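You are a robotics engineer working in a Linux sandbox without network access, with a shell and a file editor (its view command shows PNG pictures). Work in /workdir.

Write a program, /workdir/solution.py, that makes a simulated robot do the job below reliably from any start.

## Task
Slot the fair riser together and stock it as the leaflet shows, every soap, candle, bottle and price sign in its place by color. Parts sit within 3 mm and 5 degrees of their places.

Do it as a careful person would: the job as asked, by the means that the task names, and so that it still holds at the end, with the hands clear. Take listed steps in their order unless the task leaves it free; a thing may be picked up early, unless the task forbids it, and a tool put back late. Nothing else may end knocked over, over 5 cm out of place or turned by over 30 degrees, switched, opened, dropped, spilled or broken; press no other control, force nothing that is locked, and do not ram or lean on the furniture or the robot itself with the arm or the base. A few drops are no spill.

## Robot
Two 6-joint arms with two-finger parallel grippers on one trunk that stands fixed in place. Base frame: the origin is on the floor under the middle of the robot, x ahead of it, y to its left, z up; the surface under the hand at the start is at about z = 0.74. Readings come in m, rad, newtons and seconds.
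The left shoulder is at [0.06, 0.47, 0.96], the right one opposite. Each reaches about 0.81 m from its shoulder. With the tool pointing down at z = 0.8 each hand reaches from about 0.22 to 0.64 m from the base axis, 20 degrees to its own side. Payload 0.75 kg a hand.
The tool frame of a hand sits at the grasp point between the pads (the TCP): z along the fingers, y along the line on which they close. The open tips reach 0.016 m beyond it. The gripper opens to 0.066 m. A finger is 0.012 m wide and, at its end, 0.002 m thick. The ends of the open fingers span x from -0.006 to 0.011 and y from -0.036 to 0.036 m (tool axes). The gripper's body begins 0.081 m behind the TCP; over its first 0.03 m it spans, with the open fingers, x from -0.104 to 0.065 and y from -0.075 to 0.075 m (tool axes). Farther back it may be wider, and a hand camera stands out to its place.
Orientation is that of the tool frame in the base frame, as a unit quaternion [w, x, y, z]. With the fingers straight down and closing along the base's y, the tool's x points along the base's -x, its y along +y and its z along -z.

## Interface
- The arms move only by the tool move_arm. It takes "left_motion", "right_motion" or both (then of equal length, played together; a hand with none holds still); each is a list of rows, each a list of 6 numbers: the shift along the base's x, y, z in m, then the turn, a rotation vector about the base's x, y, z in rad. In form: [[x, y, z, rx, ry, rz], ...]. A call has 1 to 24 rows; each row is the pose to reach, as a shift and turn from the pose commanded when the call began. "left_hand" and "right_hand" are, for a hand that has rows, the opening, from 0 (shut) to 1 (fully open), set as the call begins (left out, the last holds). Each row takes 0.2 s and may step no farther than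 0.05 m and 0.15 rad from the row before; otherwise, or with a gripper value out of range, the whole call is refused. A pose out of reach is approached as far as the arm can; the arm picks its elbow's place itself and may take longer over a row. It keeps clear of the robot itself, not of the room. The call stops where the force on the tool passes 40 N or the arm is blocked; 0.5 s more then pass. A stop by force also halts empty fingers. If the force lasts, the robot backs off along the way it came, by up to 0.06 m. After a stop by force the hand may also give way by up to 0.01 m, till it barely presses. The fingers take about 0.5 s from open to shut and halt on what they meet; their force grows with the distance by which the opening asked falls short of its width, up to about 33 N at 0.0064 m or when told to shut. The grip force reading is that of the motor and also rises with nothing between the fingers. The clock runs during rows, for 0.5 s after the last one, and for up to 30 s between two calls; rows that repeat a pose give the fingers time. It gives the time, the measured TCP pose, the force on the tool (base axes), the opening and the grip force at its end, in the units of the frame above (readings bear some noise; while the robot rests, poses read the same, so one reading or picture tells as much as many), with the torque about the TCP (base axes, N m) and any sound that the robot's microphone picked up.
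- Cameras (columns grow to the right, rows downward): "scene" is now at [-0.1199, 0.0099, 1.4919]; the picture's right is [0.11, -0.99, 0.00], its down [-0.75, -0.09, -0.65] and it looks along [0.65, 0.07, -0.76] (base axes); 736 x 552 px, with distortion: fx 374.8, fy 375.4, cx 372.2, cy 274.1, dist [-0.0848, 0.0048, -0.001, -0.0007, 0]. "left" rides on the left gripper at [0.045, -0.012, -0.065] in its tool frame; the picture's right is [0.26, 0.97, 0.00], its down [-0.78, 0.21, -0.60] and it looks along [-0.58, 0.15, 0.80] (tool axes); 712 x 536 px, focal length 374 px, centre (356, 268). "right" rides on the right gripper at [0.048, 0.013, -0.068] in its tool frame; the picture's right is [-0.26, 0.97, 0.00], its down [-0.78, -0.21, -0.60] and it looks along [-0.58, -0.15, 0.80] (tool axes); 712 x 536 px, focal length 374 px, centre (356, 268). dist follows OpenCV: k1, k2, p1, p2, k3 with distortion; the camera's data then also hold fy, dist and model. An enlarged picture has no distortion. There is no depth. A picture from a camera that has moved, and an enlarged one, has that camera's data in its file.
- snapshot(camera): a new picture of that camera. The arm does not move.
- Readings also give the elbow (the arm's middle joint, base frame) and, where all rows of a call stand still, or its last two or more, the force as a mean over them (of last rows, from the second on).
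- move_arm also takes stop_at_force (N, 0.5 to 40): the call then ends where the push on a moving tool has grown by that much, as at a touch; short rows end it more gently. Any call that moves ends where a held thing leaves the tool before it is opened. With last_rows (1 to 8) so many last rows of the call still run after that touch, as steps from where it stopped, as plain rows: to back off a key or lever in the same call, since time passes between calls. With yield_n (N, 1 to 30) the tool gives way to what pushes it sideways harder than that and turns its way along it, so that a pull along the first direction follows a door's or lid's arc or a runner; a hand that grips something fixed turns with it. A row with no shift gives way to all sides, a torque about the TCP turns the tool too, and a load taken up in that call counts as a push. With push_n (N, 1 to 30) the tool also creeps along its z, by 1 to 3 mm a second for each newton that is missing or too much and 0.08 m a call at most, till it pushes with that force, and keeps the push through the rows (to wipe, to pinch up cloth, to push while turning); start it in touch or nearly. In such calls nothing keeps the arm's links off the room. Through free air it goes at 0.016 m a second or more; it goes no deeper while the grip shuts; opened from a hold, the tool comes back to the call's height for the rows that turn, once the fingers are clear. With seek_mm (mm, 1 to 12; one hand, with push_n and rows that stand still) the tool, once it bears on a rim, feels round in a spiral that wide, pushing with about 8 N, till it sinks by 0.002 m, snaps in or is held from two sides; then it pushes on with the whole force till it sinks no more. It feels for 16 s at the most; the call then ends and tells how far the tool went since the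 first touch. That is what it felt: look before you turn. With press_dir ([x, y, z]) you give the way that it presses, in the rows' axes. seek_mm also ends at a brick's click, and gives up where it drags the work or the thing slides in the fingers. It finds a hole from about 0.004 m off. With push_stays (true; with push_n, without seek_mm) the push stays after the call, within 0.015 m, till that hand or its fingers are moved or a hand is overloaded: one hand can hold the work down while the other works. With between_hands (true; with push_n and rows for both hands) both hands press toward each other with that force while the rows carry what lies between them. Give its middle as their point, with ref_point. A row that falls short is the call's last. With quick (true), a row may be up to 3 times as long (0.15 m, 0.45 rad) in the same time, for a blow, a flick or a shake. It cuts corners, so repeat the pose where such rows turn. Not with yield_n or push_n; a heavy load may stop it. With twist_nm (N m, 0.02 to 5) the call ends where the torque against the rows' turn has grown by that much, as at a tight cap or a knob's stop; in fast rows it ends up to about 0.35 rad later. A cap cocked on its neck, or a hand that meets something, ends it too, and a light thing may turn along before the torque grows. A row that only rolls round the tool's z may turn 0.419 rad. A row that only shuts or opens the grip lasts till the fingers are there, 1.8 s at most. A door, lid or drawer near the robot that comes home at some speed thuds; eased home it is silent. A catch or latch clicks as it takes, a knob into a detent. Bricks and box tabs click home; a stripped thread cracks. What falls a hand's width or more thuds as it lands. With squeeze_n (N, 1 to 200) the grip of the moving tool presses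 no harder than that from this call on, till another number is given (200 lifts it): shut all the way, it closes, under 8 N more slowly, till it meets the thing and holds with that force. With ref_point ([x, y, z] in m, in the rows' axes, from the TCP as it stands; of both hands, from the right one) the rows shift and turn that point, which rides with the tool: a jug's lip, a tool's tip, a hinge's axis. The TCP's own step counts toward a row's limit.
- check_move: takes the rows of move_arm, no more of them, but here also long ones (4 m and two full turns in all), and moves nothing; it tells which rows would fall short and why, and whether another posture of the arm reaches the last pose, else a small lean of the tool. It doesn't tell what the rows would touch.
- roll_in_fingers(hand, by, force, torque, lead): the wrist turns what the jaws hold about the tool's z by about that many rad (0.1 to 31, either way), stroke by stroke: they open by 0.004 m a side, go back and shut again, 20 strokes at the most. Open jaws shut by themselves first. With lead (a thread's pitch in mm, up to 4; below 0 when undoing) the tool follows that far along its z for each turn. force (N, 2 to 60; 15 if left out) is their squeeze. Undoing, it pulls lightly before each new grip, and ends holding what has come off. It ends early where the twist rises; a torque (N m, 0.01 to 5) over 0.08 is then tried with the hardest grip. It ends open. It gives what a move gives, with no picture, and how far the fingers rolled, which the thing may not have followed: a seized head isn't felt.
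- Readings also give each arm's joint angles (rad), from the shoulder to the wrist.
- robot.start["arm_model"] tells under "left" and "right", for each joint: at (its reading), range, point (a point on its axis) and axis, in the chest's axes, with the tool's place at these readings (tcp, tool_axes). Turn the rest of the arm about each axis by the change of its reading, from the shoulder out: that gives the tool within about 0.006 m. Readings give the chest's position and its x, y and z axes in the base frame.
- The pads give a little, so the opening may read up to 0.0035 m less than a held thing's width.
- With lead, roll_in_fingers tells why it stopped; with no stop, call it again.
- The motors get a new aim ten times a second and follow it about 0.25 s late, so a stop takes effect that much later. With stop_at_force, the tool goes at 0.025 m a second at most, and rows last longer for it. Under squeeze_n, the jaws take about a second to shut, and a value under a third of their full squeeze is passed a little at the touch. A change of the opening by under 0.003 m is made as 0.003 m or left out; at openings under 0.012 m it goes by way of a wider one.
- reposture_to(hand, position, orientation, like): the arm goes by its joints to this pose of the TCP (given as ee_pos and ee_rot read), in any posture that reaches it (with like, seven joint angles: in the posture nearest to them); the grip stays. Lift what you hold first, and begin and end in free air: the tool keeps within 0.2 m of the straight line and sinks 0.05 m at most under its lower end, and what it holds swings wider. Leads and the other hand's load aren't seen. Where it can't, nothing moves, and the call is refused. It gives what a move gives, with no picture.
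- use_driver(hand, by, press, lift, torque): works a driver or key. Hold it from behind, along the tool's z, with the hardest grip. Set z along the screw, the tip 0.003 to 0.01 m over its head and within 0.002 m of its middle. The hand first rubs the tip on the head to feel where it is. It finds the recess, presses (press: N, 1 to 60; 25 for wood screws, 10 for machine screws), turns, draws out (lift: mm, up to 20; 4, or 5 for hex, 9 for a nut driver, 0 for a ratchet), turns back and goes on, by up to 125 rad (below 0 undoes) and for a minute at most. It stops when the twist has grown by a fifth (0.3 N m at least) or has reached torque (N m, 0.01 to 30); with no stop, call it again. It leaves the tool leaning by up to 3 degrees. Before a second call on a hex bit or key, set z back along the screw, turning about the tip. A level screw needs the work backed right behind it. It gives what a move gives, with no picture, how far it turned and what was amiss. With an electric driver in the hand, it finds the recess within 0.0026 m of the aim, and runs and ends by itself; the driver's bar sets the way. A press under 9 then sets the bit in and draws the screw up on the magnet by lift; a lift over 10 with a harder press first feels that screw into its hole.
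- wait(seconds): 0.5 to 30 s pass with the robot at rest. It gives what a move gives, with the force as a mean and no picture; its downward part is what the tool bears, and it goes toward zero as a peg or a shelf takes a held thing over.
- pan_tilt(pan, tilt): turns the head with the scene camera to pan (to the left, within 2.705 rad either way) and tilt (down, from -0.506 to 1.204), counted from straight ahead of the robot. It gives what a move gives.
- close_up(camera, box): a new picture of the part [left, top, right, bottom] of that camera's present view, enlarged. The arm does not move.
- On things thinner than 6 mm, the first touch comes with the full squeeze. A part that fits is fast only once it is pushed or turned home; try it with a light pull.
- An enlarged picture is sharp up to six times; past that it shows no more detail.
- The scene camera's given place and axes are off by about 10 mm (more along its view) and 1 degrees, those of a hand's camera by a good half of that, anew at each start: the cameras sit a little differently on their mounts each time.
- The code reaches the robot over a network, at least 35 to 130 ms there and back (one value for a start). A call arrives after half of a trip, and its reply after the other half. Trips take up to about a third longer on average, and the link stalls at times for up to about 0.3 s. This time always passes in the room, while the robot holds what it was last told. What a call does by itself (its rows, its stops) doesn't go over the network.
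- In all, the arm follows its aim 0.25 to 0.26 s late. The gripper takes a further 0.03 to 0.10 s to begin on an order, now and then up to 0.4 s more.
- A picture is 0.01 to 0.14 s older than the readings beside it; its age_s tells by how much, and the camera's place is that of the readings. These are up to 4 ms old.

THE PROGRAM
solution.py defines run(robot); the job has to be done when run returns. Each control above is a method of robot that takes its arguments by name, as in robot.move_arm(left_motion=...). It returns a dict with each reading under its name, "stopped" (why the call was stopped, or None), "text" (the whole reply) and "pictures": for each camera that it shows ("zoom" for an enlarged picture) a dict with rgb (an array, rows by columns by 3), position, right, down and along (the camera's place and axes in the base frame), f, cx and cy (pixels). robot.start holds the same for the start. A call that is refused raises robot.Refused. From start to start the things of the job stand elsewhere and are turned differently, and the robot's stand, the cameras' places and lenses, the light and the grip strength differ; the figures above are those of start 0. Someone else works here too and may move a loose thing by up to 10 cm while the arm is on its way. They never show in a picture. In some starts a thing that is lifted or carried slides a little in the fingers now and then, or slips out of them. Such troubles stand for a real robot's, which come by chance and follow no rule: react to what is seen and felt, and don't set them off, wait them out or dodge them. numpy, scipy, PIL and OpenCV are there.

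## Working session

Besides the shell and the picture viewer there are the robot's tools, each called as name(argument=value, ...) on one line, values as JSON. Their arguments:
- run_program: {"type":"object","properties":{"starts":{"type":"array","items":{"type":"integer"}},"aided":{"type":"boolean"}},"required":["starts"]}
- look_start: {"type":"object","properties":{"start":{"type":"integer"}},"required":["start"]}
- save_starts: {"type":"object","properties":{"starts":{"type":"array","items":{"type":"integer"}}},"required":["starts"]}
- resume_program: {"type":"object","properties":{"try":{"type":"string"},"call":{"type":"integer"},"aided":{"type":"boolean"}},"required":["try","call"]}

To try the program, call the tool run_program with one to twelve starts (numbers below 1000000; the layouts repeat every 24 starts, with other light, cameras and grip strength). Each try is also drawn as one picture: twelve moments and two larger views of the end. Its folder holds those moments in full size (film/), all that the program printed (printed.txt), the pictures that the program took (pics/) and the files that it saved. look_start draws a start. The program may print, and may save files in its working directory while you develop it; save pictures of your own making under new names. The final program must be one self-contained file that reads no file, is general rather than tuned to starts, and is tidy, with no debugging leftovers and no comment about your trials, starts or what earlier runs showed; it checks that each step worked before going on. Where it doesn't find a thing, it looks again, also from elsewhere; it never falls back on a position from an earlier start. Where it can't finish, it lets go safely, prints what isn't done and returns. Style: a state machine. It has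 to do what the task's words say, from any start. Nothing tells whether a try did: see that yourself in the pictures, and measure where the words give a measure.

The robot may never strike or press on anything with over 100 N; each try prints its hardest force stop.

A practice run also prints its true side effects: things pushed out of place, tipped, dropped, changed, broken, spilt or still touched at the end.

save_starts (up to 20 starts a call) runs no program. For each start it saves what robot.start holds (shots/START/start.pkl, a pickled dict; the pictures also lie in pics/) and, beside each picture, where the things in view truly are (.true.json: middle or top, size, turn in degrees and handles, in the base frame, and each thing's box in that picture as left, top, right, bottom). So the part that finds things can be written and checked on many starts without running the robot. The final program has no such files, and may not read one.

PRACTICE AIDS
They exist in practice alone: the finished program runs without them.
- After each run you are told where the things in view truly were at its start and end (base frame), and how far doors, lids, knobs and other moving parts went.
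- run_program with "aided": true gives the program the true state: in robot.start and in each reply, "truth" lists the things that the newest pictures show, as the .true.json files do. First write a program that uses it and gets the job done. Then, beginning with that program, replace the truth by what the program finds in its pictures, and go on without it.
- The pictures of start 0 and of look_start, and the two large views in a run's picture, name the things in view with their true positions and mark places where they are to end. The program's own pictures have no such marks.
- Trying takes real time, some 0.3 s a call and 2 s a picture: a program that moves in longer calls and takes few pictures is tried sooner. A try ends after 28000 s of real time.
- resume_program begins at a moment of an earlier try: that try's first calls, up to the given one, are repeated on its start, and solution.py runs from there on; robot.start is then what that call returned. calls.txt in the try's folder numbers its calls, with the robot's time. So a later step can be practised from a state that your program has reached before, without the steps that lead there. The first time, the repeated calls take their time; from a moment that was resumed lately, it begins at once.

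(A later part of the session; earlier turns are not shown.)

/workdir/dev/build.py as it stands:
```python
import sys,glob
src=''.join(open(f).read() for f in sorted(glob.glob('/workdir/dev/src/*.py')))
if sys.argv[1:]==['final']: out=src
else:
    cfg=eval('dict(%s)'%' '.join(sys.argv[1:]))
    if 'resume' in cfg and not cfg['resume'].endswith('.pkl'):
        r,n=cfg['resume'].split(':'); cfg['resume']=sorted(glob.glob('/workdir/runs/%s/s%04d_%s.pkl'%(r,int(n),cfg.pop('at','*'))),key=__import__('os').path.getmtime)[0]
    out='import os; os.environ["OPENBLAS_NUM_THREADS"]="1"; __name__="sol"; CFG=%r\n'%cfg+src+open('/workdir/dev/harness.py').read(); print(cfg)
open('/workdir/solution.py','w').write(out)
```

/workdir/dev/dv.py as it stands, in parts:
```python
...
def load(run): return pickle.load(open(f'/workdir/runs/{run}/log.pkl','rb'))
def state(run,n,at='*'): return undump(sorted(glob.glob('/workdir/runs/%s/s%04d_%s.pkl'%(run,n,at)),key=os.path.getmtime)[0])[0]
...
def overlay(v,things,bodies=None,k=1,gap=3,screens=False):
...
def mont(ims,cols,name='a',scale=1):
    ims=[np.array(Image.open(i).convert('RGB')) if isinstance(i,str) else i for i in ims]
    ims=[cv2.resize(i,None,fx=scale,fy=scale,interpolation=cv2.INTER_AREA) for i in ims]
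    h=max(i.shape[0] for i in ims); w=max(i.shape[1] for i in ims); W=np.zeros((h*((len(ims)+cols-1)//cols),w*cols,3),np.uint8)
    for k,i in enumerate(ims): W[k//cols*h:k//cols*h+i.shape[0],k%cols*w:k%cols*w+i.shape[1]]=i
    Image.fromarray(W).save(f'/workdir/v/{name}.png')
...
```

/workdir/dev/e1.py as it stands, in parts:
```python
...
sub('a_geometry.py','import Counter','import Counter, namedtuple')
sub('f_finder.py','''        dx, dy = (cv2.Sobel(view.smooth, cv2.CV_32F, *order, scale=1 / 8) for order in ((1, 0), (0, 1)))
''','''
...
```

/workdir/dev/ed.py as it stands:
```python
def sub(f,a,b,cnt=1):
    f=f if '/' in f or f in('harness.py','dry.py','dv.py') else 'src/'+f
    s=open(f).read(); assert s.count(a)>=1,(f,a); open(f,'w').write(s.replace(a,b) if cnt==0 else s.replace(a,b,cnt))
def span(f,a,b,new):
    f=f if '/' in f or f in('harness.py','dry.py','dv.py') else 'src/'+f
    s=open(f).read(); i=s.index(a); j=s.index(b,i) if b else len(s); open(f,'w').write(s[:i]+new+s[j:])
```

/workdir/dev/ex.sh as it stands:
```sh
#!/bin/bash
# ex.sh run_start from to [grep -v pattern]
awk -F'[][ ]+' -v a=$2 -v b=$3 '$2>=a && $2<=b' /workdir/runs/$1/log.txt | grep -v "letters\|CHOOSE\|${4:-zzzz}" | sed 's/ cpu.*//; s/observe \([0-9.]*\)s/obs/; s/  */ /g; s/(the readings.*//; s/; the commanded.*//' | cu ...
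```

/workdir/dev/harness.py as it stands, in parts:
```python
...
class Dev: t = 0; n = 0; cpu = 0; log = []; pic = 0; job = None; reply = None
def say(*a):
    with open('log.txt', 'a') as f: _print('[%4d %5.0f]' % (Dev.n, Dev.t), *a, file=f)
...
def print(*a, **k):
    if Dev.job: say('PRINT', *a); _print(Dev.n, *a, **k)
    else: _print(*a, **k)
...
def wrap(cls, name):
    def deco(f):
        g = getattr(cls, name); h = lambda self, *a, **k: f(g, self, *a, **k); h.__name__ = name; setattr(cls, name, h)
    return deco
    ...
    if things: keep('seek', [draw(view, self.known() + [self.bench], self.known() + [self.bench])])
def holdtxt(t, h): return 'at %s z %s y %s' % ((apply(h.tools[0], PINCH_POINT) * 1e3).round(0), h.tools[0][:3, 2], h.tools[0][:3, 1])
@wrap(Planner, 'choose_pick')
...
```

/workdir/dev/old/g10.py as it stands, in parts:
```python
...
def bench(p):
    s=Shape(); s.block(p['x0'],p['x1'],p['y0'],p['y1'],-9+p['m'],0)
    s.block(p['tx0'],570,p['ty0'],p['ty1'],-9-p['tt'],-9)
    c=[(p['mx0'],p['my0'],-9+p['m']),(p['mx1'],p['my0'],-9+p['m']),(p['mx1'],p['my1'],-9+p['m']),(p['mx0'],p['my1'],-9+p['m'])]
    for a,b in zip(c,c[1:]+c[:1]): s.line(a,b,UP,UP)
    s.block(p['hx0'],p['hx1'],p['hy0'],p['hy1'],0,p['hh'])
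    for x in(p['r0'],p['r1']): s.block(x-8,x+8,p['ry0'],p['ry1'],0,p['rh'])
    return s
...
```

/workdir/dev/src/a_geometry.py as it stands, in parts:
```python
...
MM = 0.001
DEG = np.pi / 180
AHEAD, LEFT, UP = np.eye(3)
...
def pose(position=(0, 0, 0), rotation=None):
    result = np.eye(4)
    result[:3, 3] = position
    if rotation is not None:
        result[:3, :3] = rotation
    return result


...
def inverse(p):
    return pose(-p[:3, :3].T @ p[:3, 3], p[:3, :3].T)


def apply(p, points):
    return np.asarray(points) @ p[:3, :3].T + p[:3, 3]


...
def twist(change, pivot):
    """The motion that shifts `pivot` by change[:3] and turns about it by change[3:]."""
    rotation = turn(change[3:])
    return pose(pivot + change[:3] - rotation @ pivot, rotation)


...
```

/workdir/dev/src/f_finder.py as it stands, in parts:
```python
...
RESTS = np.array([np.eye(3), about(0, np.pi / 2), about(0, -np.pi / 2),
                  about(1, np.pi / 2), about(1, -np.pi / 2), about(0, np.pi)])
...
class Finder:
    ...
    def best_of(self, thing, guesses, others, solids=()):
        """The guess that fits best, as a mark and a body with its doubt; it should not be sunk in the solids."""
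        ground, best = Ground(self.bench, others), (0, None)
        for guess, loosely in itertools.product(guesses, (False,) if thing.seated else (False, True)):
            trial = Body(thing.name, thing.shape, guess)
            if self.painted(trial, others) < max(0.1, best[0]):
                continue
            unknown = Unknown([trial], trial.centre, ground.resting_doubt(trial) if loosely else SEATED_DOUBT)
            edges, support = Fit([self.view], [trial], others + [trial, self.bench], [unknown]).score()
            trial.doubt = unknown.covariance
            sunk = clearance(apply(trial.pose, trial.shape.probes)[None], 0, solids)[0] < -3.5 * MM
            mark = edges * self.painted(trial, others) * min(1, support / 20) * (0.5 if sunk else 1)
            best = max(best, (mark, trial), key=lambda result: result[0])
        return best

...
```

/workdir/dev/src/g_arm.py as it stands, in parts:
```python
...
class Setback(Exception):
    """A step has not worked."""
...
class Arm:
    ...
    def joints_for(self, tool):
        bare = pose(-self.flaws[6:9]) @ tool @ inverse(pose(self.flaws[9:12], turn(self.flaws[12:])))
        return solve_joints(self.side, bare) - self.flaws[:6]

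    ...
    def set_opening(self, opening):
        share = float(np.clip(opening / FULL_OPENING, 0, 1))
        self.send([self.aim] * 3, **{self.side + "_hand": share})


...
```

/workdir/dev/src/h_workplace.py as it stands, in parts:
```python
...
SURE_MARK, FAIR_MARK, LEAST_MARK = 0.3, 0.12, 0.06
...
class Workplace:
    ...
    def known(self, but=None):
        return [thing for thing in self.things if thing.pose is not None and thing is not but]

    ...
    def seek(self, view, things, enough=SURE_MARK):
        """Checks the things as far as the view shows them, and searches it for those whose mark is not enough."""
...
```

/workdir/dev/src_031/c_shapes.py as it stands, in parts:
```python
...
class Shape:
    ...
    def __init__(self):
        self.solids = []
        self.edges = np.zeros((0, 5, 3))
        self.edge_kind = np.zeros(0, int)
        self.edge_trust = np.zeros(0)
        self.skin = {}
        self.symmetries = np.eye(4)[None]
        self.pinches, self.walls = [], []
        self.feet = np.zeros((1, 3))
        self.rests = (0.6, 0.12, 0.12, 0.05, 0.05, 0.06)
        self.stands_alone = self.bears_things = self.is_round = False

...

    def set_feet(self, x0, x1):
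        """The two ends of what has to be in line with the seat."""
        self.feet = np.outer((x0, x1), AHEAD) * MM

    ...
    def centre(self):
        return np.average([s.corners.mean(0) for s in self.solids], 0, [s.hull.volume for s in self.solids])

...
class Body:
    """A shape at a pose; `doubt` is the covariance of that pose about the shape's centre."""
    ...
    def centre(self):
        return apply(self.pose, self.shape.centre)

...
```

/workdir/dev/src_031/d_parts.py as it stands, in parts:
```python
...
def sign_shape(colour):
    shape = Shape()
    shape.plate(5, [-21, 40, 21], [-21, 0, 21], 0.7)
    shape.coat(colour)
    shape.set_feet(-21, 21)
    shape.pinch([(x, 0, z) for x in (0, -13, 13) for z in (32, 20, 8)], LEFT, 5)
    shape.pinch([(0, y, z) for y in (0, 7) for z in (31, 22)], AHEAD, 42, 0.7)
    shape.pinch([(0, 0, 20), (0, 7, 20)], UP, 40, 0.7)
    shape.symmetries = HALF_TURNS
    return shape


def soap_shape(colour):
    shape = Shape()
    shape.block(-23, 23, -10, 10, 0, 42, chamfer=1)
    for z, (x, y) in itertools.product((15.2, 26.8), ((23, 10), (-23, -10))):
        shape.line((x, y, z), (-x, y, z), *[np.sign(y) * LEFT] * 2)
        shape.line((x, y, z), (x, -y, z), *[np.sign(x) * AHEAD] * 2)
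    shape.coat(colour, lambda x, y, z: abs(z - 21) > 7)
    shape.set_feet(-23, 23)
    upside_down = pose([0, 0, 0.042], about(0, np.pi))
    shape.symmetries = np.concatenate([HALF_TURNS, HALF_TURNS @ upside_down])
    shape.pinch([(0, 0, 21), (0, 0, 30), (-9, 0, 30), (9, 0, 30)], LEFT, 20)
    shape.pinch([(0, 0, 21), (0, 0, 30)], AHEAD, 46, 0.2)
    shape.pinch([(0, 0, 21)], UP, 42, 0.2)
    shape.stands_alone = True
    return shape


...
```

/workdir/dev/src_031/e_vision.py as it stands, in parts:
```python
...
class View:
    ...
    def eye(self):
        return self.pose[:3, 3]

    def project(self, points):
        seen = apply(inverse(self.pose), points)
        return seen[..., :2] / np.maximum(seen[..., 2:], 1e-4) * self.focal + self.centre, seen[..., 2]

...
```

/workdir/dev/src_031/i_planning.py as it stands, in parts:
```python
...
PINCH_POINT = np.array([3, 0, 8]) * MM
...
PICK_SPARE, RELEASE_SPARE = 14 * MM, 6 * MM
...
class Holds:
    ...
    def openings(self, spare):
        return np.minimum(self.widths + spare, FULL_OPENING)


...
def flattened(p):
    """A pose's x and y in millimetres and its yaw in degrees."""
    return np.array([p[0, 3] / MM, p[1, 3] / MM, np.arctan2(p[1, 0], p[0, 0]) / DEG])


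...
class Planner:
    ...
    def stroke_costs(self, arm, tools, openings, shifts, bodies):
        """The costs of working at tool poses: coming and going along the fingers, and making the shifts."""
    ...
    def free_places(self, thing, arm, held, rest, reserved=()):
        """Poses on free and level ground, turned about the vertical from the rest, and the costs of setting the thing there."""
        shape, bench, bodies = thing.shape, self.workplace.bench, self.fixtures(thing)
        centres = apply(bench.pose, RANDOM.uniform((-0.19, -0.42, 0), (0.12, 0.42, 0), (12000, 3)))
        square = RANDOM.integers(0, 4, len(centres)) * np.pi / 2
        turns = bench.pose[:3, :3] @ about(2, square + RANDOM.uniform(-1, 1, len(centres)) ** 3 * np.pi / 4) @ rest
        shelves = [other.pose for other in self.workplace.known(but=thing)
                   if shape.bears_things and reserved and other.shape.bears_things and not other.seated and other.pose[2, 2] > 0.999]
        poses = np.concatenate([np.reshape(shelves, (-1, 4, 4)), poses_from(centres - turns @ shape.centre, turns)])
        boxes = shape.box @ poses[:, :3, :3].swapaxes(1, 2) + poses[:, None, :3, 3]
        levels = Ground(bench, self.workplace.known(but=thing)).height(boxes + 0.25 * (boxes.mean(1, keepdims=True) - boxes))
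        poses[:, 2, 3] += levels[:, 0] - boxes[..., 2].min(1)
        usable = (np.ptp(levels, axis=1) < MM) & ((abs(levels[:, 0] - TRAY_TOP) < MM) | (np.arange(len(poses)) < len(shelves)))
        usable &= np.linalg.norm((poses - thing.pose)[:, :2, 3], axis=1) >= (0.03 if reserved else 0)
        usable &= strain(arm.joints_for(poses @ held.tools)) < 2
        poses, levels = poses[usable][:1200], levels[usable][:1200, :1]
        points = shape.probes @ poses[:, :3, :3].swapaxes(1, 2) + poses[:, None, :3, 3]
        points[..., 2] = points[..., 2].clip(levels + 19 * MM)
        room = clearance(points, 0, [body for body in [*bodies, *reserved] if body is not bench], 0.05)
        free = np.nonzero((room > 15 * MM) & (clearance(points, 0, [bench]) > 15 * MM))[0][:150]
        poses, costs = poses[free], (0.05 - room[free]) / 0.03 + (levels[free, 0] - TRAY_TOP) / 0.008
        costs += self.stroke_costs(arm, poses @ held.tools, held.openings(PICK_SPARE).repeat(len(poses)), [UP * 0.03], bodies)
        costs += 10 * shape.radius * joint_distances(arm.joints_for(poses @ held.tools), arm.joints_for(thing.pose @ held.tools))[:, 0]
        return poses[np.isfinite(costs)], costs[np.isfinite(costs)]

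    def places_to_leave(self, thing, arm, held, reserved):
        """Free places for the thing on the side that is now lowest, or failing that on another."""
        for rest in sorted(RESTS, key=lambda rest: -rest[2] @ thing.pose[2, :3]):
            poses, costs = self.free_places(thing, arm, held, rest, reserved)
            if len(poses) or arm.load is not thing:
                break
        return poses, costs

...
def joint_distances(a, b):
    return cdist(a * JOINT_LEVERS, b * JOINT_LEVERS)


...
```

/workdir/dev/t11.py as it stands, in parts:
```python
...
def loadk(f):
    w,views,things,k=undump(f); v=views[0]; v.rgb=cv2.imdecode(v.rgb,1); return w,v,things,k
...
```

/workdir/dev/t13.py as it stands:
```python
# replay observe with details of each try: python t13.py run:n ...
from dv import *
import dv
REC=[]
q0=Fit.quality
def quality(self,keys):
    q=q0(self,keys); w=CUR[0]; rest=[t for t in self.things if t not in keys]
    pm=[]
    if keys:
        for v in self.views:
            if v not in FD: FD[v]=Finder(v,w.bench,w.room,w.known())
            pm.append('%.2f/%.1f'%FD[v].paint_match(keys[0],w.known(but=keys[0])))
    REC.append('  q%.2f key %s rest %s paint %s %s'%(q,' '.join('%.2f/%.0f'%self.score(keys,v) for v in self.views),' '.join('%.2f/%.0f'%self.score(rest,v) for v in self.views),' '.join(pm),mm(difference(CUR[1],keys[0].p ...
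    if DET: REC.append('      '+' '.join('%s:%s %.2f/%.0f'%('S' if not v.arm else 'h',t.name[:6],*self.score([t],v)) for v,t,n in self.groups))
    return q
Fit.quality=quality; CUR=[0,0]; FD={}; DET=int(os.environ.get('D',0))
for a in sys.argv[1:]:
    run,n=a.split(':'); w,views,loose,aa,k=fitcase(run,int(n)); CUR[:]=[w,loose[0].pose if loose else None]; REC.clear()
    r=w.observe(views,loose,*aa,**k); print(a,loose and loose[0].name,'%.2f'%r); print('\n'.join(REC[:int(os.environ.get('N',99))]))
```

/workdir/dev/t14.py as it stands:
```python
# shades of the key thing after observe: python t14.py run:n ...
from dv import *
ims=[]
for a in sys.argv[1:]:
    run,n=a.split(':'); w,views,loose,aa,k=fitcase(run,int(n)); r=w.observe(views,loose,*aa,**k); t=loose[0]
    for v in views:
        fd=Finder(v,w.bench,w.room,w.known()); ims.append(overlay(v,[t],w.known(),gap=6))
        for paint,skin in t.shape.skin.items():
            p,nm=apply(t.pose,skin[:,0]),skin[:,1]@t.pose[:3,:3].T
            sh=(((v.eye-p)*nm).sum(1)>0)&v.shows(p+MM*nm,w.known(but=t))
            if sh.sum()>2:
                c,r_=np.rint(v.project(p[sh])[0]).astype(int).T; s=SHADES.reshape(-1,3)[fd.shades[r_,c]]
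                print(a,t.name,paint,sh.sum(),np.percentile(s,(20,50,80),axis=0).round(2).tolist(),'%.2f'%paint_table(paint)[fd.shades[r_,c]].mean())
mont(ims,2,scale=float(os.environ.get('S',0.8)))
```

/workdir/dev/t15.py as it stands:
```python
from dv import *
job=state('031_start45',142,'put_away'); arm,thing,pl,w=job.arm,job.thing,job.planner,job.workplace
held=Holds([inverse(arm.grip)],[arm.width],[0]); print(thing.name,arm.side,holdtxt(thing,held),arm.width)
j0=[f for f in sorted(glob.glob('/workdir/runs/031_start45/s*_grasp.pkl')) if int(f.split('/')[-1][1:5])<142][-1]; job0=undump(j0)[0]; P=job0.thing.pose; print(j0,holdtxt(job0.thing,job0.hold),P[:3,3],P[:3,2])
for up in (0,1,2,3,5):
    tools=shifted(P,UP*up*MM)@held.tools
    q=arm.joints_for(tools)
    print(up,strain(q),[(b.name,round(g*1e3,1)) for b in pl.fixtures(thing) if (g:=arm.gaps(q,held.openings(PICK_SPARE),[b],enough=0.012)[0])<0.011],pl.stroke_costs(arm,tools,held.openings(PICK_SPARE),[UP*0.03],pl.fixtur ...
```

```bash
cd /workdir/dev; sed -i "s/^def holdtxt/def holdtxt/" harness.py; cat >> dv.py <<'EOF'
def holdtxt(t, h): return 'at %s z %s y %s' % ((apply(h.tools[0], PINCH_POINT) * 1e3).round(0), h.tools[0][:3, 2], h.tools[0][:3, 1])
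EOF
python t15.py; sed -n 150,222p src/d_parts.py
```

```text
soap shelf left at [ 1.  0. 10.] z [-0.04  0.01 -1.  ] y [0.   1.   0.01] 0.0577
/workdir/runs/031_start45/s0120_grasp.pkl at [ 0.  0. 10.] z [ 0.  0. -1.] y [0. 1. 0.] [0.41 0.4  0.75] [0. 0. 1.]
0 [0.07] [('bench', np.float64(0.5))] [inf]
1 [0.07] [('bench', np.float64(1.5))] [2.53]
2 [0.06] [('bench', np.float64(2.5))] [1.72]
3 [0.06] [('bench', np.float64(3.5))] [1.17]
5 [0.06] [('bench', np.float64(5.5))] [0.56]
    shape.pinch([(0, 0, 17), (0, 0, 24)], LEFT, 44.4)
    shape.pinch([(0, 0, 17), (0, 10, 17)], UP, 34, 0.5)
    shape.stands_alone = True
    return shape


def bottle_shape(colour):
    shape = Shape()
    shape.lathe([(0, 0, False), (16.5, 0, False), (18, 1.5, False), (18, 41.5, False), (16, 45.5, False),
                 (13, 48.5, False), (11.9, 52, True), (12.5, 61.6, True), (0, 61.6, False)])
    shape.drum((18.4, 0), (18.4, 42), (13, 49))
    shape.drum((12.3, 49), (12.7, 61.6))
    shape.coat(colour, lambda x, y, z: z < 47)
    shape.pinch([(0, 0, 33), (0, 0, 24), (0, 0, 11)], LEFT, 36)
    shape.rests = (0.6, 0.1, 0.1, 0.1, 0.1, 0)
    shape.stands_alone = True
    return shape


def hand_shape(side):
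    """The gripper's body, its two cameras and the wrist, in the tool frame."""
    shape = Shape()
    shape.solid(-22, 22, -75, 75, -104, -81)
    shape.solid(-31, 31, -40, 40, -104, -81)
    shape.solid(-42, 14, -19, 19, -140, -104)
    shape.solid(-75, -40, -19, 19, -141, -120)
    shape.solid(-116, -68, -24, 24, -143, -102)
    shape.solid(31, 67, -17 + 12 * MIRROR[side], 17 + 12 * MIRROR[side], -102, -75)
    shape.drum((35, -200), (35, -140))
    return shape


def finger_shape(sign):
    """The finger on the tool's +y or -y side when shut, with the edges that the hand's camera sees."""
    shape = Shape()
    shape.solids.append(Solid([(x, sign * y, z) for z, x0, x1, y0, y1 in FINGER_SECTIONS
                               for x in (x0, x1) for y in (y0, y1)]))
    tip, heel, back = (7.97, 0.47, 16), (-1.92, 0.26, 15.65), (8.04, 2.27, 16)
    for a, b in ((back, (14.4, 15.29, -15)), (heel, (-16.14, 4.14, -25)), (tip, heel), (tip, (13.9, 3.82, -15))):
        shape.line(np.multiply(a, (1, sign, 1)), np.multiply(b, (1, sign, 1)), AHEAD, -UP)
    return shape


def bare_shape(*bounds):
    shape = Shape()
    for each in bounds:
        shape.solid(*each)
    return shape


def hand_spheres(side):
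    """Spheres that fill the hand: x, y, z, radius, and the share of the opening by which each moves along y."""
    rows = [(x, y, -92.5, 15, 0) for x in (-10, 10) for y in np.linspace(-62, 62, 7)]
    rows += [(x, y, -92.5, 15, 0) for x in (-19, 19) for y in (-27, 0, 27)]
    rows += [(x, y, -122, 24, 0) for x in (-98, -86) for y in (-7, 7)]
    rows += [(x, y + 12 * MIRROR[side], -88, 16, 0) for x in (43, 54) for y in (-4, 4)]
    rows += [(-14, 0, -122, 27, 0), (-55, 0, -130, 20, 0), (0, 0, -165, 40, 0), (0, 0, -200, 42, 0)]
    for z in (15, 10, 4, -4, -15, -27, -41, -56, -70):
        x0, x1, y0, y1 = (np.interp(z, FINGER_SECTIONS[:, 0], column) for column in FINGER_SECTIONS.T[1:])
        r = (y1 - y0) / 2
        rows += [(x, sign * (y0 + r), z, r, sign / 2) for x in np.linspace(x0 + r, x1 - r, 3) for sign in (-1, 1)]
    return np.array(rows) * (MM, MM, MM, MM, 1)


FINGER_SECTIONS = np.array([(-81, -21, 21, 9, 28), (-50, -27, 27, 7, 28), (-35, -21, 20, 5.5, 24),
                            (-15, -13, 14.4, 3.6, 15.3), (16, -2, 8, 0.3, 2.3)])
HANDS = {side: hand_shape(side) for side in MIRROR}
HAND_SPHERES = {side: hand_spheres(side) for side in MIRROR}
FINGERS = {sign: finger_shape(sign) for sign in (-1, 1)}
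FOREARM_SHAPE = bare_shape((-22, 22, -22, 22, -30, 200), (-45, 45, -45, 45, 180, 325), (-40, 40, -40, 40, -40, 70))
FOREARM_SPHERES = np.array([(60, 40), (100, 30), (135, 30), (170, 30), (220, 55), (290, 55)]) * MM
UPPER_ARM_SHAPE = bare_shape((-70, 25, -30, 30, -60, 310))
DECK = Body("deck", bare_shape((-300, 182, -610, 610, 500, 834)), np.eye(4))
```

```bash
cd /workdir/dev; python - <<'EOF'
from ed import *
sub('i_planning.py','''        costs += self.stroke_costs(arm, poses @ held.tools, held.openings(PICK_SPARE).repeat(len(poses)), [UP * 0.03], bodies)
''','''        tools = pose(UP * 3 * MM) @ poses @ held.tools
        costs += self.stroke_costs(arm, tools, held.openings(PICK_SPARE).repeat(len(poses)), [UP * 0.03], bodies)
''')
sub('i_planning.py','joint_distances(arm.joints_for(poses @ held.tools), arm','joint_distances(arm.joints_for(tools), arm')
sub('i_planning.py','in sorted(RESTS, key=lambda rest: -rest[2] @ thing.pose[2, :3]):','in sorted(RESTS[np.nonzero(thing.shape.rests)], key=lambda rest: -rest[2] @ thing.pose[2, :3]):')
EOF
cat >> t15.py <<'EOF'
for i in range(6):
    t0=time.time(); poses,costs=pl.free_places(thing,arm,held,np.eye(3)); print(len(poses),'%.1fs'%(time.time()-t0),len(poses) and (costs.min(),flattened(inverse(w.bench.pose)@poses[costs.argmin()])))
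print(flattened(inverse(w.bench.pose)@P))
EOF
python t15.py | tail -7
```

```text
17 0.0s (np.float64(2.4862240814111254), array([-38.19, 297.82,  -0.4 ]))
22 0.0s (np.float64(2.461299249027669), array([-31.49, 299.39,   0.  ]))
13 0.0s (np.float64(2.5564961487896722), array([-28.92, 296.42,  -0.89]))
21 0.0s (np.float64(2.529504463257379), array([-29.14, 297.78,  -1.07]))
13 0.0s (np.float64(2.4701099811933247), array([-38.52, 297.22,  -0.  ]))
23 0.0s (np.float64(2.498287690136082), array([-27.72, 300.75,  -0.06]))
[-35.29 298.37   0.  ]
```

```bash
cd /workdir/dev; ls ../runs/031_start28/f0[67]*.pkl | tr '\n' ' ' | sed 's#../runs/031_start28/##g' | cut -c1-600; echo; W=150 bash ex.sh 031_start28 655 705 "move\|settle\|nudge"; N=2 python t13.py 031_start28:699; S=0.7 python t14.py 031_start28:699
```

```text
f0602.pkl f0608.pkl f0612.pkl f0617.pkl f0620.pkl f0624.pkl f0628.pkl f0631.pkl f0634.pkl f0640.pkl f0644.pkl f0648.pkl f0651.pkl f0655.pkl f0659.pkl f0663.pkl f0666.pkl f0669.pkl f0674.pkl f0677.pkl f0690.pkl f0693.pkl f0699.pkl f0703.pkl f0706.pkl f0710.pkl f0713.pkl f0717.pkl f0720.pkl f0724.pkl f0727.pkl f0731.pkl f0738.pkl f0741.pkl f0744.pkl f0748.pkl f0751.pkl f0754.pkl f0758.pkl f0762.pkl f0769.pkl f0772.pkl f0776.pkl f0779.pkl f0782.pkl f0786.pkl f0789.pkl f0792.pkl f0796.pkl f0799.pkl 

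[ 655 1141] obs q0.72 n1 S:0.83/784 key 0.71/47 l:0.83/484 key 0.73/48 green soap(1.3 -1.2 0.4 |-0.4 -1.0 0.4) left(-0.1 0.0 0.3 |-0.0 -0.2 -0.0)
[ 655 1141] to seat (1.4 -1.0 0.4 |-0.3 -1.0 0.3) misfit 1.56
[ 655 1141] REVIEW green soap left 
[ 659 1146] obs q0.75 n1 S:0.86/766 
[ 659 1146] PLAN purple soap left 
[ 659 1146] pick ('left', 'cost 1.7', 'at [ 0. 0. 30.] z [ 0.5 -0. -0.87] y [-0. -1. 0.]') 0.0s
[ 659 1146] APPROACH purple soap left at [ 0. 0. 30.] z [ 0.5 -0. -0.87] y [-0. -1. 0.]
[ 663 1155] obs q0.71 n3 l:0.79/90 key 0.72/62 purple soap(-5.8 -1.9 10.0 |-4.8 6.1 -2.9) left(-0.9 -0.2 -0.6 |0.1 0.0 -0.1)
[ 663 1155] PLAN purple soap left 
[ 663 1155] pick ('left', 'cost 1.9', 'at [ 0. 0. 30.] z [ 0.5 0. -0.87] y [ 0. -1. 0.]') 0.0s
[ 663 1155] APPROACH purple soap left at [ 0. 0. 30.] z [ 0.5 0. -0.87] y [ 0. -1. 0.]
[ 666 1157] obs q0.69 n1 l:0.75/86 key 0.69/64 purple soap(0.3 -0.5 -0.1 |-0.8 0.4 0.5)
[ 669 1160] obs q0.64 n12 l:0.72/101 key 0.65/77 purple soap(2.6 0.3 -0.2 |-0.1 3.9 1.0)
[ 669 1160] seek puso 0.17 LY
[ 669 1160] obs q0.72 n1 l:0.78/95 key 0.72/70 purple soap(-0.2 -0.0 -0.0 |0.0 0.0 -0.1)
[ 670 1163] PLAN purple soap left 
[ 670 1163] pick ('left', 'cost 5.2', 'at [-9. 0. 30.] z [ 0.87 0. -0.5 ] y [0. 1. 0.]') 0.4s
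[ 670 1163] APPROACH purple soap left at [-9. 0. 30.] z [ 0.87 0. -0.5 ] y [0. 1. 0.]
[ 674 1172] obs q0.71 n1 l:0.82/179 key 0.71/66 purple soap(-3.0 -1.3 -0.3 |0.1 0.3 -0.2)
[ 677 1175] obs q0.82 n1 l:0.83/150 key 0.83/78 purple soap(-2.1 -0.1 0.1 |0.3 -0.2 0.1)
[ 677 1175] GRASP purple soap left 
[ 680 1180] ROUTE purple soap left 
[ 680 1180] SET_DOWN purple soap left 
[ 686 1196] PLAN purple soap left 
[ 686 1196] pick ('left', 'cost 1.3', 'at [ 0. 0. 30.] z [ 0.5 -0. -0.87] y [-0. -1. 0.]') 0.0s
[ 686 1196] APPROACH purple soap left at [ 0. 0. 30.] z [ 0.5 -0. -0.87] y [-0. -1. 0.]
[ 690 1204] obs q0.68 n1 l:0.76/87 key 0.68/64 purple soap(0.6 -0.9 0.0 |0.0 0.2 2.1)
[ 693 1207] obs q0.64 n1 l:0.69/79 key 0.71/76 purple soap(-0.5 0.0 0.0 |-0.1 0.2 0.5)
[ 693 1207] GRASP purple soap left 
[ 696 1212] ROUTE purple soap left 
[ 696 1212] BRING purple soap left 
[ 699 1218] obs q0.59 n12 S:0.79/758 key 0.55/56 l:0.79/308 key 0.66/73 purple soap(-1.3 1.1 2.7 |0.1 1.7 0.2) left(0.7 0.5 0.0 |-0.1 0.1 0.1) base(-0
[ 699 1218] to seat (-16.0 2.3 31.8 |0.1 2.1 -0.2) misfit 16.09
[ 699 1218] ALIGN purple soap left 
[ 703 1228] obs q0.61 n12 S:0.79/733 key 0.58/57 l:0.77/261 key 0.65/75 purple soap(0.0 -0.1 0.5 |-0.0 0.3 -0.1)
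[ 703 1228] to seat (0.9 -0.6 8.7 |-0.1 0.4 -0.4) misfit 1.05
031_start28:699 purple soap 0.00
  q0.45 key 0.40/96 0.72/94 rest 0.81/701 0.82/237 paint 0.41/0.6 0.50/1.0 (-1.3 1.1 2.6 |0.2 1.6 0.2)
  q0.45 key 0.40/96 0.72/93 rest 0.81/701 0.82/236 paint 0.41/0.6 0.50/1.0 (-1.3 1.0 2.6 |0.2 1.6 0.2)
031_start28:699 purple soap purple 80 [[0.0, -0.01, -0.3], [0.0, 0.32, -0.0], [0.08, 0.48, 0.3]] 0.31
031_start28:699 purple soap purple 68 [[-0.02, 0.04, -1.59], [0.04, 0.44, -0.75], [0.08, 0.56, -0.45]] 0.35
```

View /workdir/v/a.png

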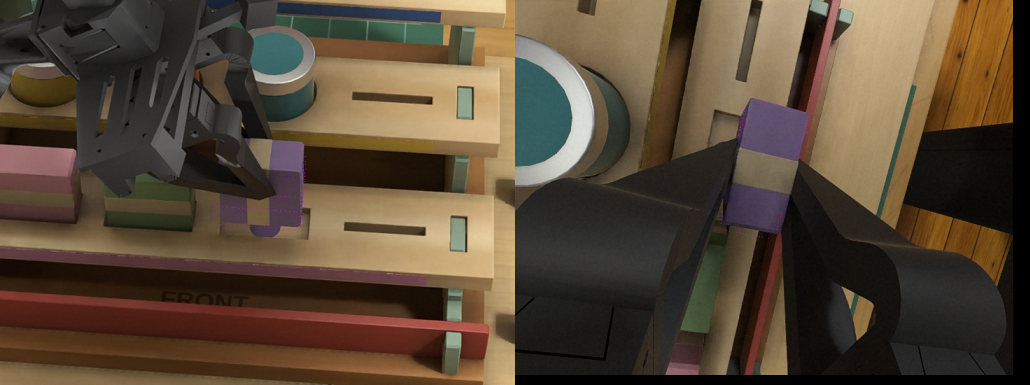

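```bash
cd /workdir/dev; cat > t16.py <<'EOF'
from dv import *
from t11 import loadk
ims=[]
for a in sys.argv[2:]:
    run,n=a.split(':'); w,v,things,k=loadk('/workdir/runs/%s/k%04d.pkl'%(run,int(n)))
    t=[x for x in w.things if x.name==sys.argv[1]][0]; m0=t.mark; t.mark=min(t.mark,FAIR_MARK); w.seek(v,[t],enough=1); print(a,m0,t.mark,t.pose[2,:3],t.centre)
    im=overlay(v,[t],w.known(),k=2,gap=3); c=(v.project(t.centre[None])[0][0]*2).astype(int); ims.append(im[max(c[1]-200,0):c[1]+200,max(c[0]-200,0):c[0]+200])
mont(ims,4)
EOF
ls ../runs/031_start28/k*.pkl | sed 's#.*/##' | tr '\n' ' '; python t16.py "purple soap" 031_start28:669 031_start28:659; cat t12.py | head -40
```

```text
k0007.pkl k0008.pkl k0010.pkl k0012.pkl k0013.pkl k0016.pkl k0018.pkl k0022.pkl k0064.pkl k0101.pkl k0138.pkl k0170.pkl k0176.pkl k0230.pkl k0279.pkl k0286.pkl k0343.pkl k0346.pkl k0350.pkl k0353.pkl k0356.pkl k0359.pkl k0404.pkl k0452.pkl k0483.pkl k0486.pkl k0527.pkl k0564.pkl k0596.pkl k0628.pkl k0659.pkl k0669.pkl k1094.pkl k1097.pkl k1131.pkl k1169.pkl k1209.pkl k1241.pkl 031_start28:669 0.12 0.13718506651070156 [-0.92 -0.    0.4 ] [0.29 0.12 0.77]
031_start28:659 0.6871999543969173 0.6347812179220487 [-0.81  0.1   0.57] [0.29 0.12 0.76]
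# survey on all first panoramas against the truth
from dv import *
from p4 import layout
from t11 import cases
rng=np.random.default_rng(int(sys.argv[1])); only=[int(a) for a in sys.argv[3:]]
for st,w0,v in cases():
    if only and st not in only: continue
    T=layout(st).workplace; P=v.pose; rgb=v.rgb
    for i in range(int(sys.argv[2])):
        t0=time.time(); w=Workplace(w0.rig); v.pose=twist(np.r_[rng.normal(0,0.006,3),rng.normal(0,0.6*DEG,3)],P[:3,3])@P
        v.rgb=(rgb+rng.normal(0,1,rgb.shape)*(rgb>0)).clip(0,255).astype(np.uint8)
        w.find_bench(v); w.seek(v,w.things); out=[]; M=T.bench.pose@inverse(w.bench.pose)
        for t,u in zip(w.things,T.things):
            n=''.join(x[:2] for x in t.name.split())
            if t.pose is None: out.append(n+' none'); continue
            known=u.pose is not None and not t.name.endswith('bottle')
            if 'side' in t.name: d=min(apart(t.shape,M@t.pose,s.pose) for s in T.sides)
            elif known: d=apart(t.shape,M@t.pose,u.pose)
            if known and (d[0]>0.012 or d[1]>18*DEG): out.append('%s %.2f OFF %.0f/%.0f'%(n,t.mark,d[0]*1e3,d[1]/DEG))
            elif t.mark<0.25: out.append('%s %.2f'%(n,t.mark))
        print(st,'%.0fs'%(time.time()-t0),', '.join(out),flush=True)
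```

View /workdir/v/a.png

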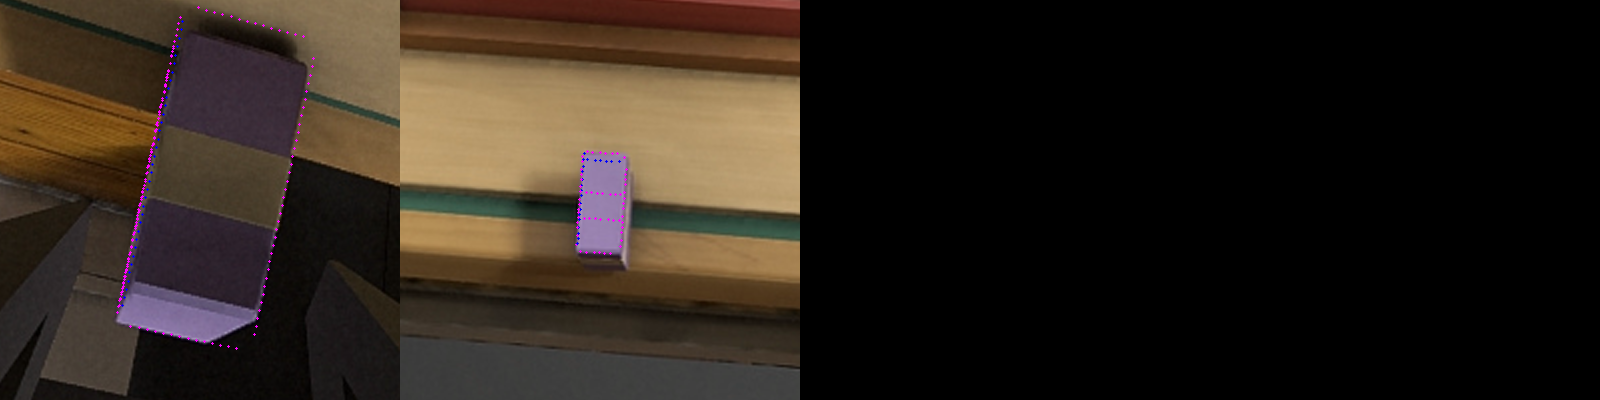

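```bash
cd /workdir/dev; python - <<'EOF'
from ed import *
sub('c_shapes.py','''        self.symmetries = np.eye(4)[None]
''','''        self.symmetries = self.lookalikes = np.eye(4)[None]
''')
sub('c_shapes.py','''    def set_feet(''','''    def nearly_square(self):
        """Notes that a quarter turn about y hardly changes the outline."""
        self.lookalikes = np.array([np.eye(4), twist(np.r_[0, 0, 0, 90 * DEG * LEFT], self.centre)])

    def set_feet(''')
sub('d_parts.py','''    shape.set_feet(-21, 21)
''','''    shape.nearly_square()
    shape.set_feet(-21, 21)
''')
sub('d_parts.py','''    shape.set_feet(-23, 23)
''','''    shape.nearly_square()
    shape.set_feet(-23, 23)
''')
sub('f_finder.py','''        for guess, loosely in itertools.product(guesses, (False,) if thing.seated else (False, True)):
            trial = Body(thing.name, thing.shape, guess)
''','''        ways = [(np.eye(4), False)] if thing.seated else list(itertools.product(thing.shape.lookalikes, (False, True)))
        for guess, (lookalike, loosely) in itertools.product(guesses, ways):
            trial = Body(thing.name, thing.shape, guess @ lookalike)
''')
EOF
python t16.py "purple soap" 031_start28:669 031_start28:659;  sed -i 's/^    for t,u in zip/    for t,u in zip/' t12.py; timeout 560 python t12.py 5 1
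```

```text
031_start28:669 0.12 0.2876963425278104 [-0.31 -0.   -0.95] [0.29 0.12 0.77]
031_start28:659 0.6871999543969173 0.8175822888956645 [-0.6   0.12 -0.79] [0.3  0.12 0.76]
0 7s 
1 7s cash 0.66 OFF 15/5
2 7s cash 0.66 OFF 13/6, reca 0.54 OFF 14/13, teca 0.53 OFF 16/22
3 7s teca 0.51 OFF 13/15
4 7s teca 0.55 OFF 13/17, puso 0.56 OFF 14/17
5 7s cash 0.70 OFF 15/3, blbo 0.07, yeca 0.32 OFF 14/19
6 7s cash 0.65 OFF 13/4, blbo 0.23
7 7s blbo 0.24, orbo 0.24
8 7s blbo 0.22, teca 0.46 OFF 15/19, puso 0.63 OFF 15/8
9 7s 
10 7s piso 0.52 OFF 15/30, puso 0.65 OFF 13/10
11 6s blbo 0.13
13 7s 
14 6s orbo 0.25, yeca 0.40 OFF 11/21, reca 0.49 OFF 13/0
22 8s cash 0.69 OFF 14/12, blbo none, orbo 0.20, yeca 0.52 OFF 13/14Traceback (most recent call last):
  File "/workdir/dev/t12.py", line 8, in <module>
    T=layout(st).workplace; P=v.pose; rgb=v.rgb
      ~~~~~~^^^^
  File "/workdir/dev/p4.py", line 8, in layout
    job=Job(Fake(st)); w=job.workplace; th=truth(st); r=th['front rail'][0]
            ~~~~^^^^
  File "/workdir/dev/p4.py", line 6, in __init__
    def __init__(s,st): s.start=pickle.load(open(f'/workdir/shots/{st}/start.pkl','rb'))
                                            ~~~~^^^^^^^^^^^^^^^^^^^^^^^^^^^^^^^^^^^^^^^
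FileNotFoundError: [Errno 2] No such file or directory: '/workdir/shots/25/start.pkl'
```

```bash
cd /workdir/dev; sed -i "s#/workdir/shots/{st}/start.pkl#/workdir/shots/{st%24}/start.pkl#" p4.py; timeout 280 python t12.py 5 1 25 28 31 33 36 39 40 41 42 44 45 46 17 19 23; cat dryall.sh; bash dryall.sh 2>&1 | cut -c1-330
```

```text
25 7s cash 0.74 OFF 15/5
28 6s teca 0.55 OFF 15/16
31 7s 
33 7s 
36 7s 
39 8s orbo 0.20, yeca 0.30 OFF 16/20, teca 0.56 OFF 13/16
40 6s 
41 7s teca 0.29 OFF 13/1, grso 0.64 OFF 14/5
42 7s reca 0.21 OFF 14/1
44 7s cash 0.66 OFF 15/4
45 6s 
46 7s cash 0.68 OFF 16/12, blbo 0.08, orbo 0.17, yeca 0.50 OFF 13/14
17 7s blbo 0.08, teca 0.28 OFF 14/0, grso 0.54 OFF 14/22
19 7s 
(timeout 570 python dry.py $(seq 0 2 23) > d1.txt 2>&1 &) ; timeout 570 python dry.py $(seq 1 2 23) > d2.txt 2>&1; while pgrep -f "python dry.py" >/dev/null; do sleep 1; done; cat d1.txt d2.txt | sort -n | sed 's/set_down/s/g; s/put_away/P/g; s/ t/t/g; s/ | / /g; s/ sim / /; s/ cpu [0-9]*//'
0 1302 lesi R L 1 risi R 1 sosh L 0 cash L 1 bosh L s L 2 he R L 1 ra R 4 blbo R s L 0 whbo R s L 0 orbo R 1 yeca R s L 0 reca R 2 |teca R 1 piso L 0 grso L 1 puso L 1 blsi R 2 yesi R 1 pisi R 0
1 1404 lesi R L 0 risi R 2 sosh L 0 cash L 0 bosh L R L 3 he R L 1 ra R 3 blbo R s L 0 whbo R s L 0 orbo R s L 0 yeca R s L 1 reca R s L 0 |teca R s L 1 piso L 0 grso L 1 puso L 1 blsi R L 2 yesi R 4 pisi R 2
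2 1470 lesi R L 1 risi R 4 sosh L 0 cash L 0 bosh L 1 he L 2 ra L 2 blbo R s L 0 whbo R s L 0 orbo R s L 0 yeca R s L 0 reca R s L 0 |teca R s L 0 piso L 0 grso L 1 puso L 1 blsi R L 1 yesi R L 2 pisi R 2
3 1355 lesi L 2 risi R L 3 sosh L 0 cash L 0 bosh L 1 he L 1 ra L 2 blbo R s L 0 whbo R s L 0 orbo R s L 0 yeca R s L 0 reca R s L 0 |teca R s L 0 piso L 0 grso L 1 puso L 1 blsi R L 1 yesi L R 3 pisi R 2
4 1367 lesi R L 1 risi R 1 sosh L 0 cash L 1 bosh L s L 2 he R L 1 ra R 4 blbo R s L 0 whbo R s L 0 orbo R 1 yeca R s L 0 reca R 2 |teca R 1 piso L 0 grso L 1 puso L 1 blsi R 2 yesi R 1 pisi R 0
5 1237 lesi R L 0 risi R 1 sosh L 0 cash L 0 bosh L 0 he L 0 ra L 2 blbo R s L 0 whbo R s L 0 orbo R 1 yeca R s L 0 reca R 3 |teca R 1 piso L 1 grso L 1 puso L 1 blsi R L 1 yesi R 1 pisi R 1
6 1228 lesi R L 1 risi R 0 sosh L 0 cash L 0 bosh L 1 he R L 0 ra R 2 blbo R s L 0 whbo R 1 orbo R 0 yeca R 2 reca R 1 |teca R 0 piso L 0 grso L 1 puso R 1 blsi R 0 yesi R 0 pisi R 0
7 2309 bosh L P s piso L P s grso L P s puso L P s ba Lttttttt Ltttt Lttttt Ltt Lttt Ltt lesi L 2 risi R L 3 bosh L P s sosh L 0 cash L 0 bosh L 0 he L 1 ra L 2 blbo R s L 0 whbo R s L 0 orbo R s L 0 yeca R s L 0 reca R s L 0 |teca R s L 0 piso L 1 grso L 1 puso L 1 blsi R L 2 yesi R L 1 pisi R 2
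8 1288 lesi R L 1 risi R 0 sosh L 0 cash L 0 bosh L 0 he R L 0 ra R 2 blbo R s L 0 whbo R s L 0 orbo R 0 yeca R s L 0 reca R 1 |teca R 1 piso L 0 grso L 1 puso L 1 blsi R 1 yesi R 0 pisi R 0
9 1348 lesi L 2 risi L 0 sosh L 0 cash L 0 bosh L 0 he L 1 ra L 2 blbo R s L 0 whbo L 0 orbo R s L 0 yeca R s L 0 reca R s L 0 |teca R s L 0 piso L 1 grso L 1 puso L 1 blsi R L 1 yesi L 0 pisi L 0
10 1350 lesi R L 0 risi R 1 sosh L 0 cash L 0 bosh L 0 he L 0 ra L 2 blbo R s L 0 whbo R s L 0 orbo R 1 yeca R s L 0 reca R 3 |teca R 1 piso L 0 grso L 1 puso L 1 blsi R L 1 yesi R 1 pisi R 1
11 1264 lesi L 2 risi R 2 sosh L 0 cash L 0 bosh L 0 he L 0 ra L 2 blbo R s L 0 whbo L 0 orbo R 4 yeca R s L 0 reca R s L 0 |teca R 3 piso L 0 grso L 1 puso L 1 blsi R L 1 yesi R 2 pisi R 1
12 1356 lesi L 2 risi R L 1 sosh L 0 cash L 0 bosh L 1 he L 1 ra L 2 blbo R s L 0 whbo R s L 0 orbo R s L 0 yeca R s L 0 reca R s L 0 |teca R s L 0 piso L 0 grso L 1 puso L 1 blsi R L 1 yesi R L 1 pisi R 2
13 1374 lesi L 2 risi R L 0 sosh L 0 cash L 0 bosh L s L 0 he L 1 ra L 2 blbo R s L 0 whbo R s L 0 orbo R s L 0 yeca R s L 0 reca R s L 0 |teca R s L 0 piso L 0 grso L 1 puso L 1 blsi R L 1 yesi R L 1 pisi R 2
14 1365 lesi R L 0 risi R 1 sosh L 0 cash L 0 bosh L 1 he L 0 ra L 2 blbo R s L 0 whbo R s L 0 orbo R 2 yeca R s L 0 reca R s L 0 |teca R 1 piso L 0 grso L 1 puso L 1 blsi R L 1 yesi R 1 pisi R 1
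15 1309 lesi R L 1 risi R 1 sosh L 0 cash L 0 bosh L 1 he R L 1 ra R L 2 blbo R s L 0 whbo R s L 0 orbo R 4 yeca R s L 0 reca R s L 0 |teca R 2 piso L 0 grso L 1 puso L 1 blsi R L 1 yesi R 2 pisi R 1
16 1194 lesi R L 0 risi R 1 sosh L 0 cash L 0 bosh L s L 1 he L 0 ra L 2 blbo R s L 0 whbo R s L 0 orbo R 2 yeca R s L 0 reca R s L 0 |teca R 2 piso L 1 grso L 1 puso L 1 blsi R L 1 yesi R 1 pisi R 1
17 1187 lesi R L 1 risi R 0 sosh L 0 cash L P s L 1 bosh L 2 he R L 0 ra R 2 blbo R s L 0 whbo R 1 orbo R 0 yeca R 2 reca R 1 |teca R 0 piso L 0 grso L 1 puso R 0 blsi R 0 yesi R 0 pisi R 0
18 1302 lesi R L 1 risi R 1 sosh L 0 cash L 0 bosh L 1 he L 0 ra L 2 blbo R s L 0 whbo R s L 0 orbo R 1 yeca R s L 0 reca R 3 |teca R 1 piso L 0 grso L 1 puso L 1 blsi R L 1 yesi R 1 pisi R 1
19 1237 lesi R L 1 risi R 1 sosh L 0 cash L 0 bosh L 0 he L 0 ra L 2 blbo R s L 0 whbo R s L 0 orbo R 1 yeca R s L 0 reca R 3 |teca R 1 piso L 0 grso L 1 puso L 1 blsi R L 1 yesi R 1 pisi R 1
20 1381 lesi L 2 risi R L 3 sosh L 0 cash L 0 bosh L 0 he L 1 ra L 1 blbo R s L 0 whbo R s L 0 orbo R s L 0 yeca R s L 0 reca R s L 0 |teca R s L 0 piso L 1 grso L 1 puso L 1 blsi R L 1 yesi R L 1 pisi R 1
21 1206 lesi R L 0 risi R 0 sosh L 0 cash L 0 bosh L 0 he R L 0 ra R 3 blbo R s L 0 whbo R s L 0 orbo R 0 yeca R s L 0 reca R 1 |teca R 1 piso L 0 grso L 1 puso L 1 blsi R 1 yesi R 0 pisi R 0
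22 2079 bosh L P s piso L P s grso L P s puso L P s ba Ltttttt Lttttt Lttt Lttt Lttt lesi R L 0 risi R 1 bosh L P s sosh L 0 cash L 0 bosh L 0 he L 0 ra R 3 blbo R s L 0 whbo R s L 0 orbo R 2 yeca R s L 0 reca R 3 |teca R 1 piso L 0 grso L 0 puso L 1 blsi R L 1 yesi R 1 pisi R 1
23 1295 lesi R L 0 risi R 1 sosh L 0 cash L 0 bosh L 0 he L 0 ra L 2 blbo R s L 0 whbo R s L 0 orbo R 1 yeca R s L 0 reca R 3 |teca R 1 piso L 0 grso L 0 puso L 1 blsi R L 1 yesi R 1 pisi R 0
```

```bash
cd /workdir/runs; for d in 02*_start* 031_start*; do [ -f $d/log.txt ] && awk -v d=$d '/\] [A-Z_]+ .* cpu/{last=$0} /PRINT.*(left the tool|has slipped)/{sub(/ +cpu.*/,"",last); print d, last, substr($0,index($0,"PRINT")+6,70)}' $d/log.txt; done | cut -c1-170; for d in 02*_start* 031_start*; do [ -f $d/log.txt ] && echo -n "$d:$(grep -c '\] GRASP' $d/log.txt) "; done; echo; cat ../dev/c1.py
```

```text
020_start14 [ 128   159] GRASP soap shelf left grasp: the left arm stopped: stopped in row 3 (left hand): the held th
020_start14 [ 533   718] BRING red candle left bring: the left arm stopped: stopped in row 5 (left hand): the held th
020_start14 [ 595   811] BRING teal candle right bring: the right arm stopped: stopped in row 4 (right hand): the held 
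020_start3 [ 564   720] BRING orange bottle left bring: the left arm stopped: stopped in row 6 (left hand): the held th
020_start6 [ 448   520] BRING bottle shelf left bring: the left arm stopped: stopped in row 5 (left hand): the held th
031_start46 [ 375   610] BRING candle shelf left bring: the left arm stopped: stopped in row 4 (left hand): the held th
020_start1:10 020_start10:26 020_start11:26 020_start13:31 020_start14:31 020_start2:29 020_start3:31 020_start4:5 020_start5:26 020_start6:23 020_start8:23 020_start9:25 021_start0:0 022_start6:0 023_start4:0 025_start0:0 028_start7:0 029_start22:7 029_start7:2 031_start25:38 031_start28:28 031_start31:41 031_start33:25 031_start36:31 031_start39:7 031_start40:29 031_start41:11 031_start42:25 031_start44:1 031_start45:5 031_start46:38 
arm=job.arm; thing=job.thing
for i in range(CFG.get('nn',1)): arm.nudge(-UP*CFG.get('dz',8)*MM)
job.expect_jolt(); thing.doubt = grip_doubt(arm, 1.5, 2); job.measure_load(); p0=thing.pose; t0=Dev.t
r=job.rig.call('move_arm', **{arm.side+'_motion':[[0]*6]*3}, push_n=CFG.get('pn',6), seek_mm=CFG.get('sk',3), press_dir=[0,0,-1])
_print(mm(difference(job.workplace.seat_of(thing),p0)), '->', mm(difference(p0,thing.pose)), Dev.t-t0, [l for l in r['text'].split('\n') if not l.startswith(('right_','left_ee','chest','time','head','left joints','right joints','left_j','left_e'))])
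job.expect_jolt(); thing.doubt = grip_doubt(arm, 1.5, 2); job.measure_load()
_print(mm(difference(job.workplace.seat_of(thing),thing.pose)))
name=None
```

```bash
cd /workdir/dev; cat > c2.py <<'EOF'
# forced drops: CFG['drops'] = names; each is dropped once, a few rows into a carry
DROPS=list(CFG['drops']); DR=np.random.default_rng(int(abs(job.rig.head[:3,3]).sum()*1e6)+CFG.get('seed',0))
@wrap(Job,'enter')
def _(g,self,state):
    Dev.state=state.__name__; return g(self,state)
@wrap(Arm,'send')
def _(g,self,aims,**options):
    if self.load and not options and Dev.state in CFG.get('where',('bring','hand_over')) and self.load.name in DROPS and len(aims)>6:
        DROPS.remove(self.load.name); k=int(DR.integers(*CFG.get('rows',(3,min(len(aims)-2,14))))); g(self,aims[:k]); load=self.load; self.load=None
        say('FORCED DROP',load.name,k,len(aims),load.centre); self.set_opening(self.opening+0.008); self.set_opening(0); self.load=load; self.aim=self.aim
        raise Setback('forced drop')
    return g(self,aims,**options)
EOF
python build.py "moves=1, fits=1, most=9, code='/workdir/dev/c2.py', drops=['left side','right side'], stop=['soap shelf']"
```

```text
{'moves': 1, 'fits': 1, 'most': 9, 'code': '/workdir/dev/c2.py', 'drops': ['left side', 'right side'], 'stop': ['soap shelf']}
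```

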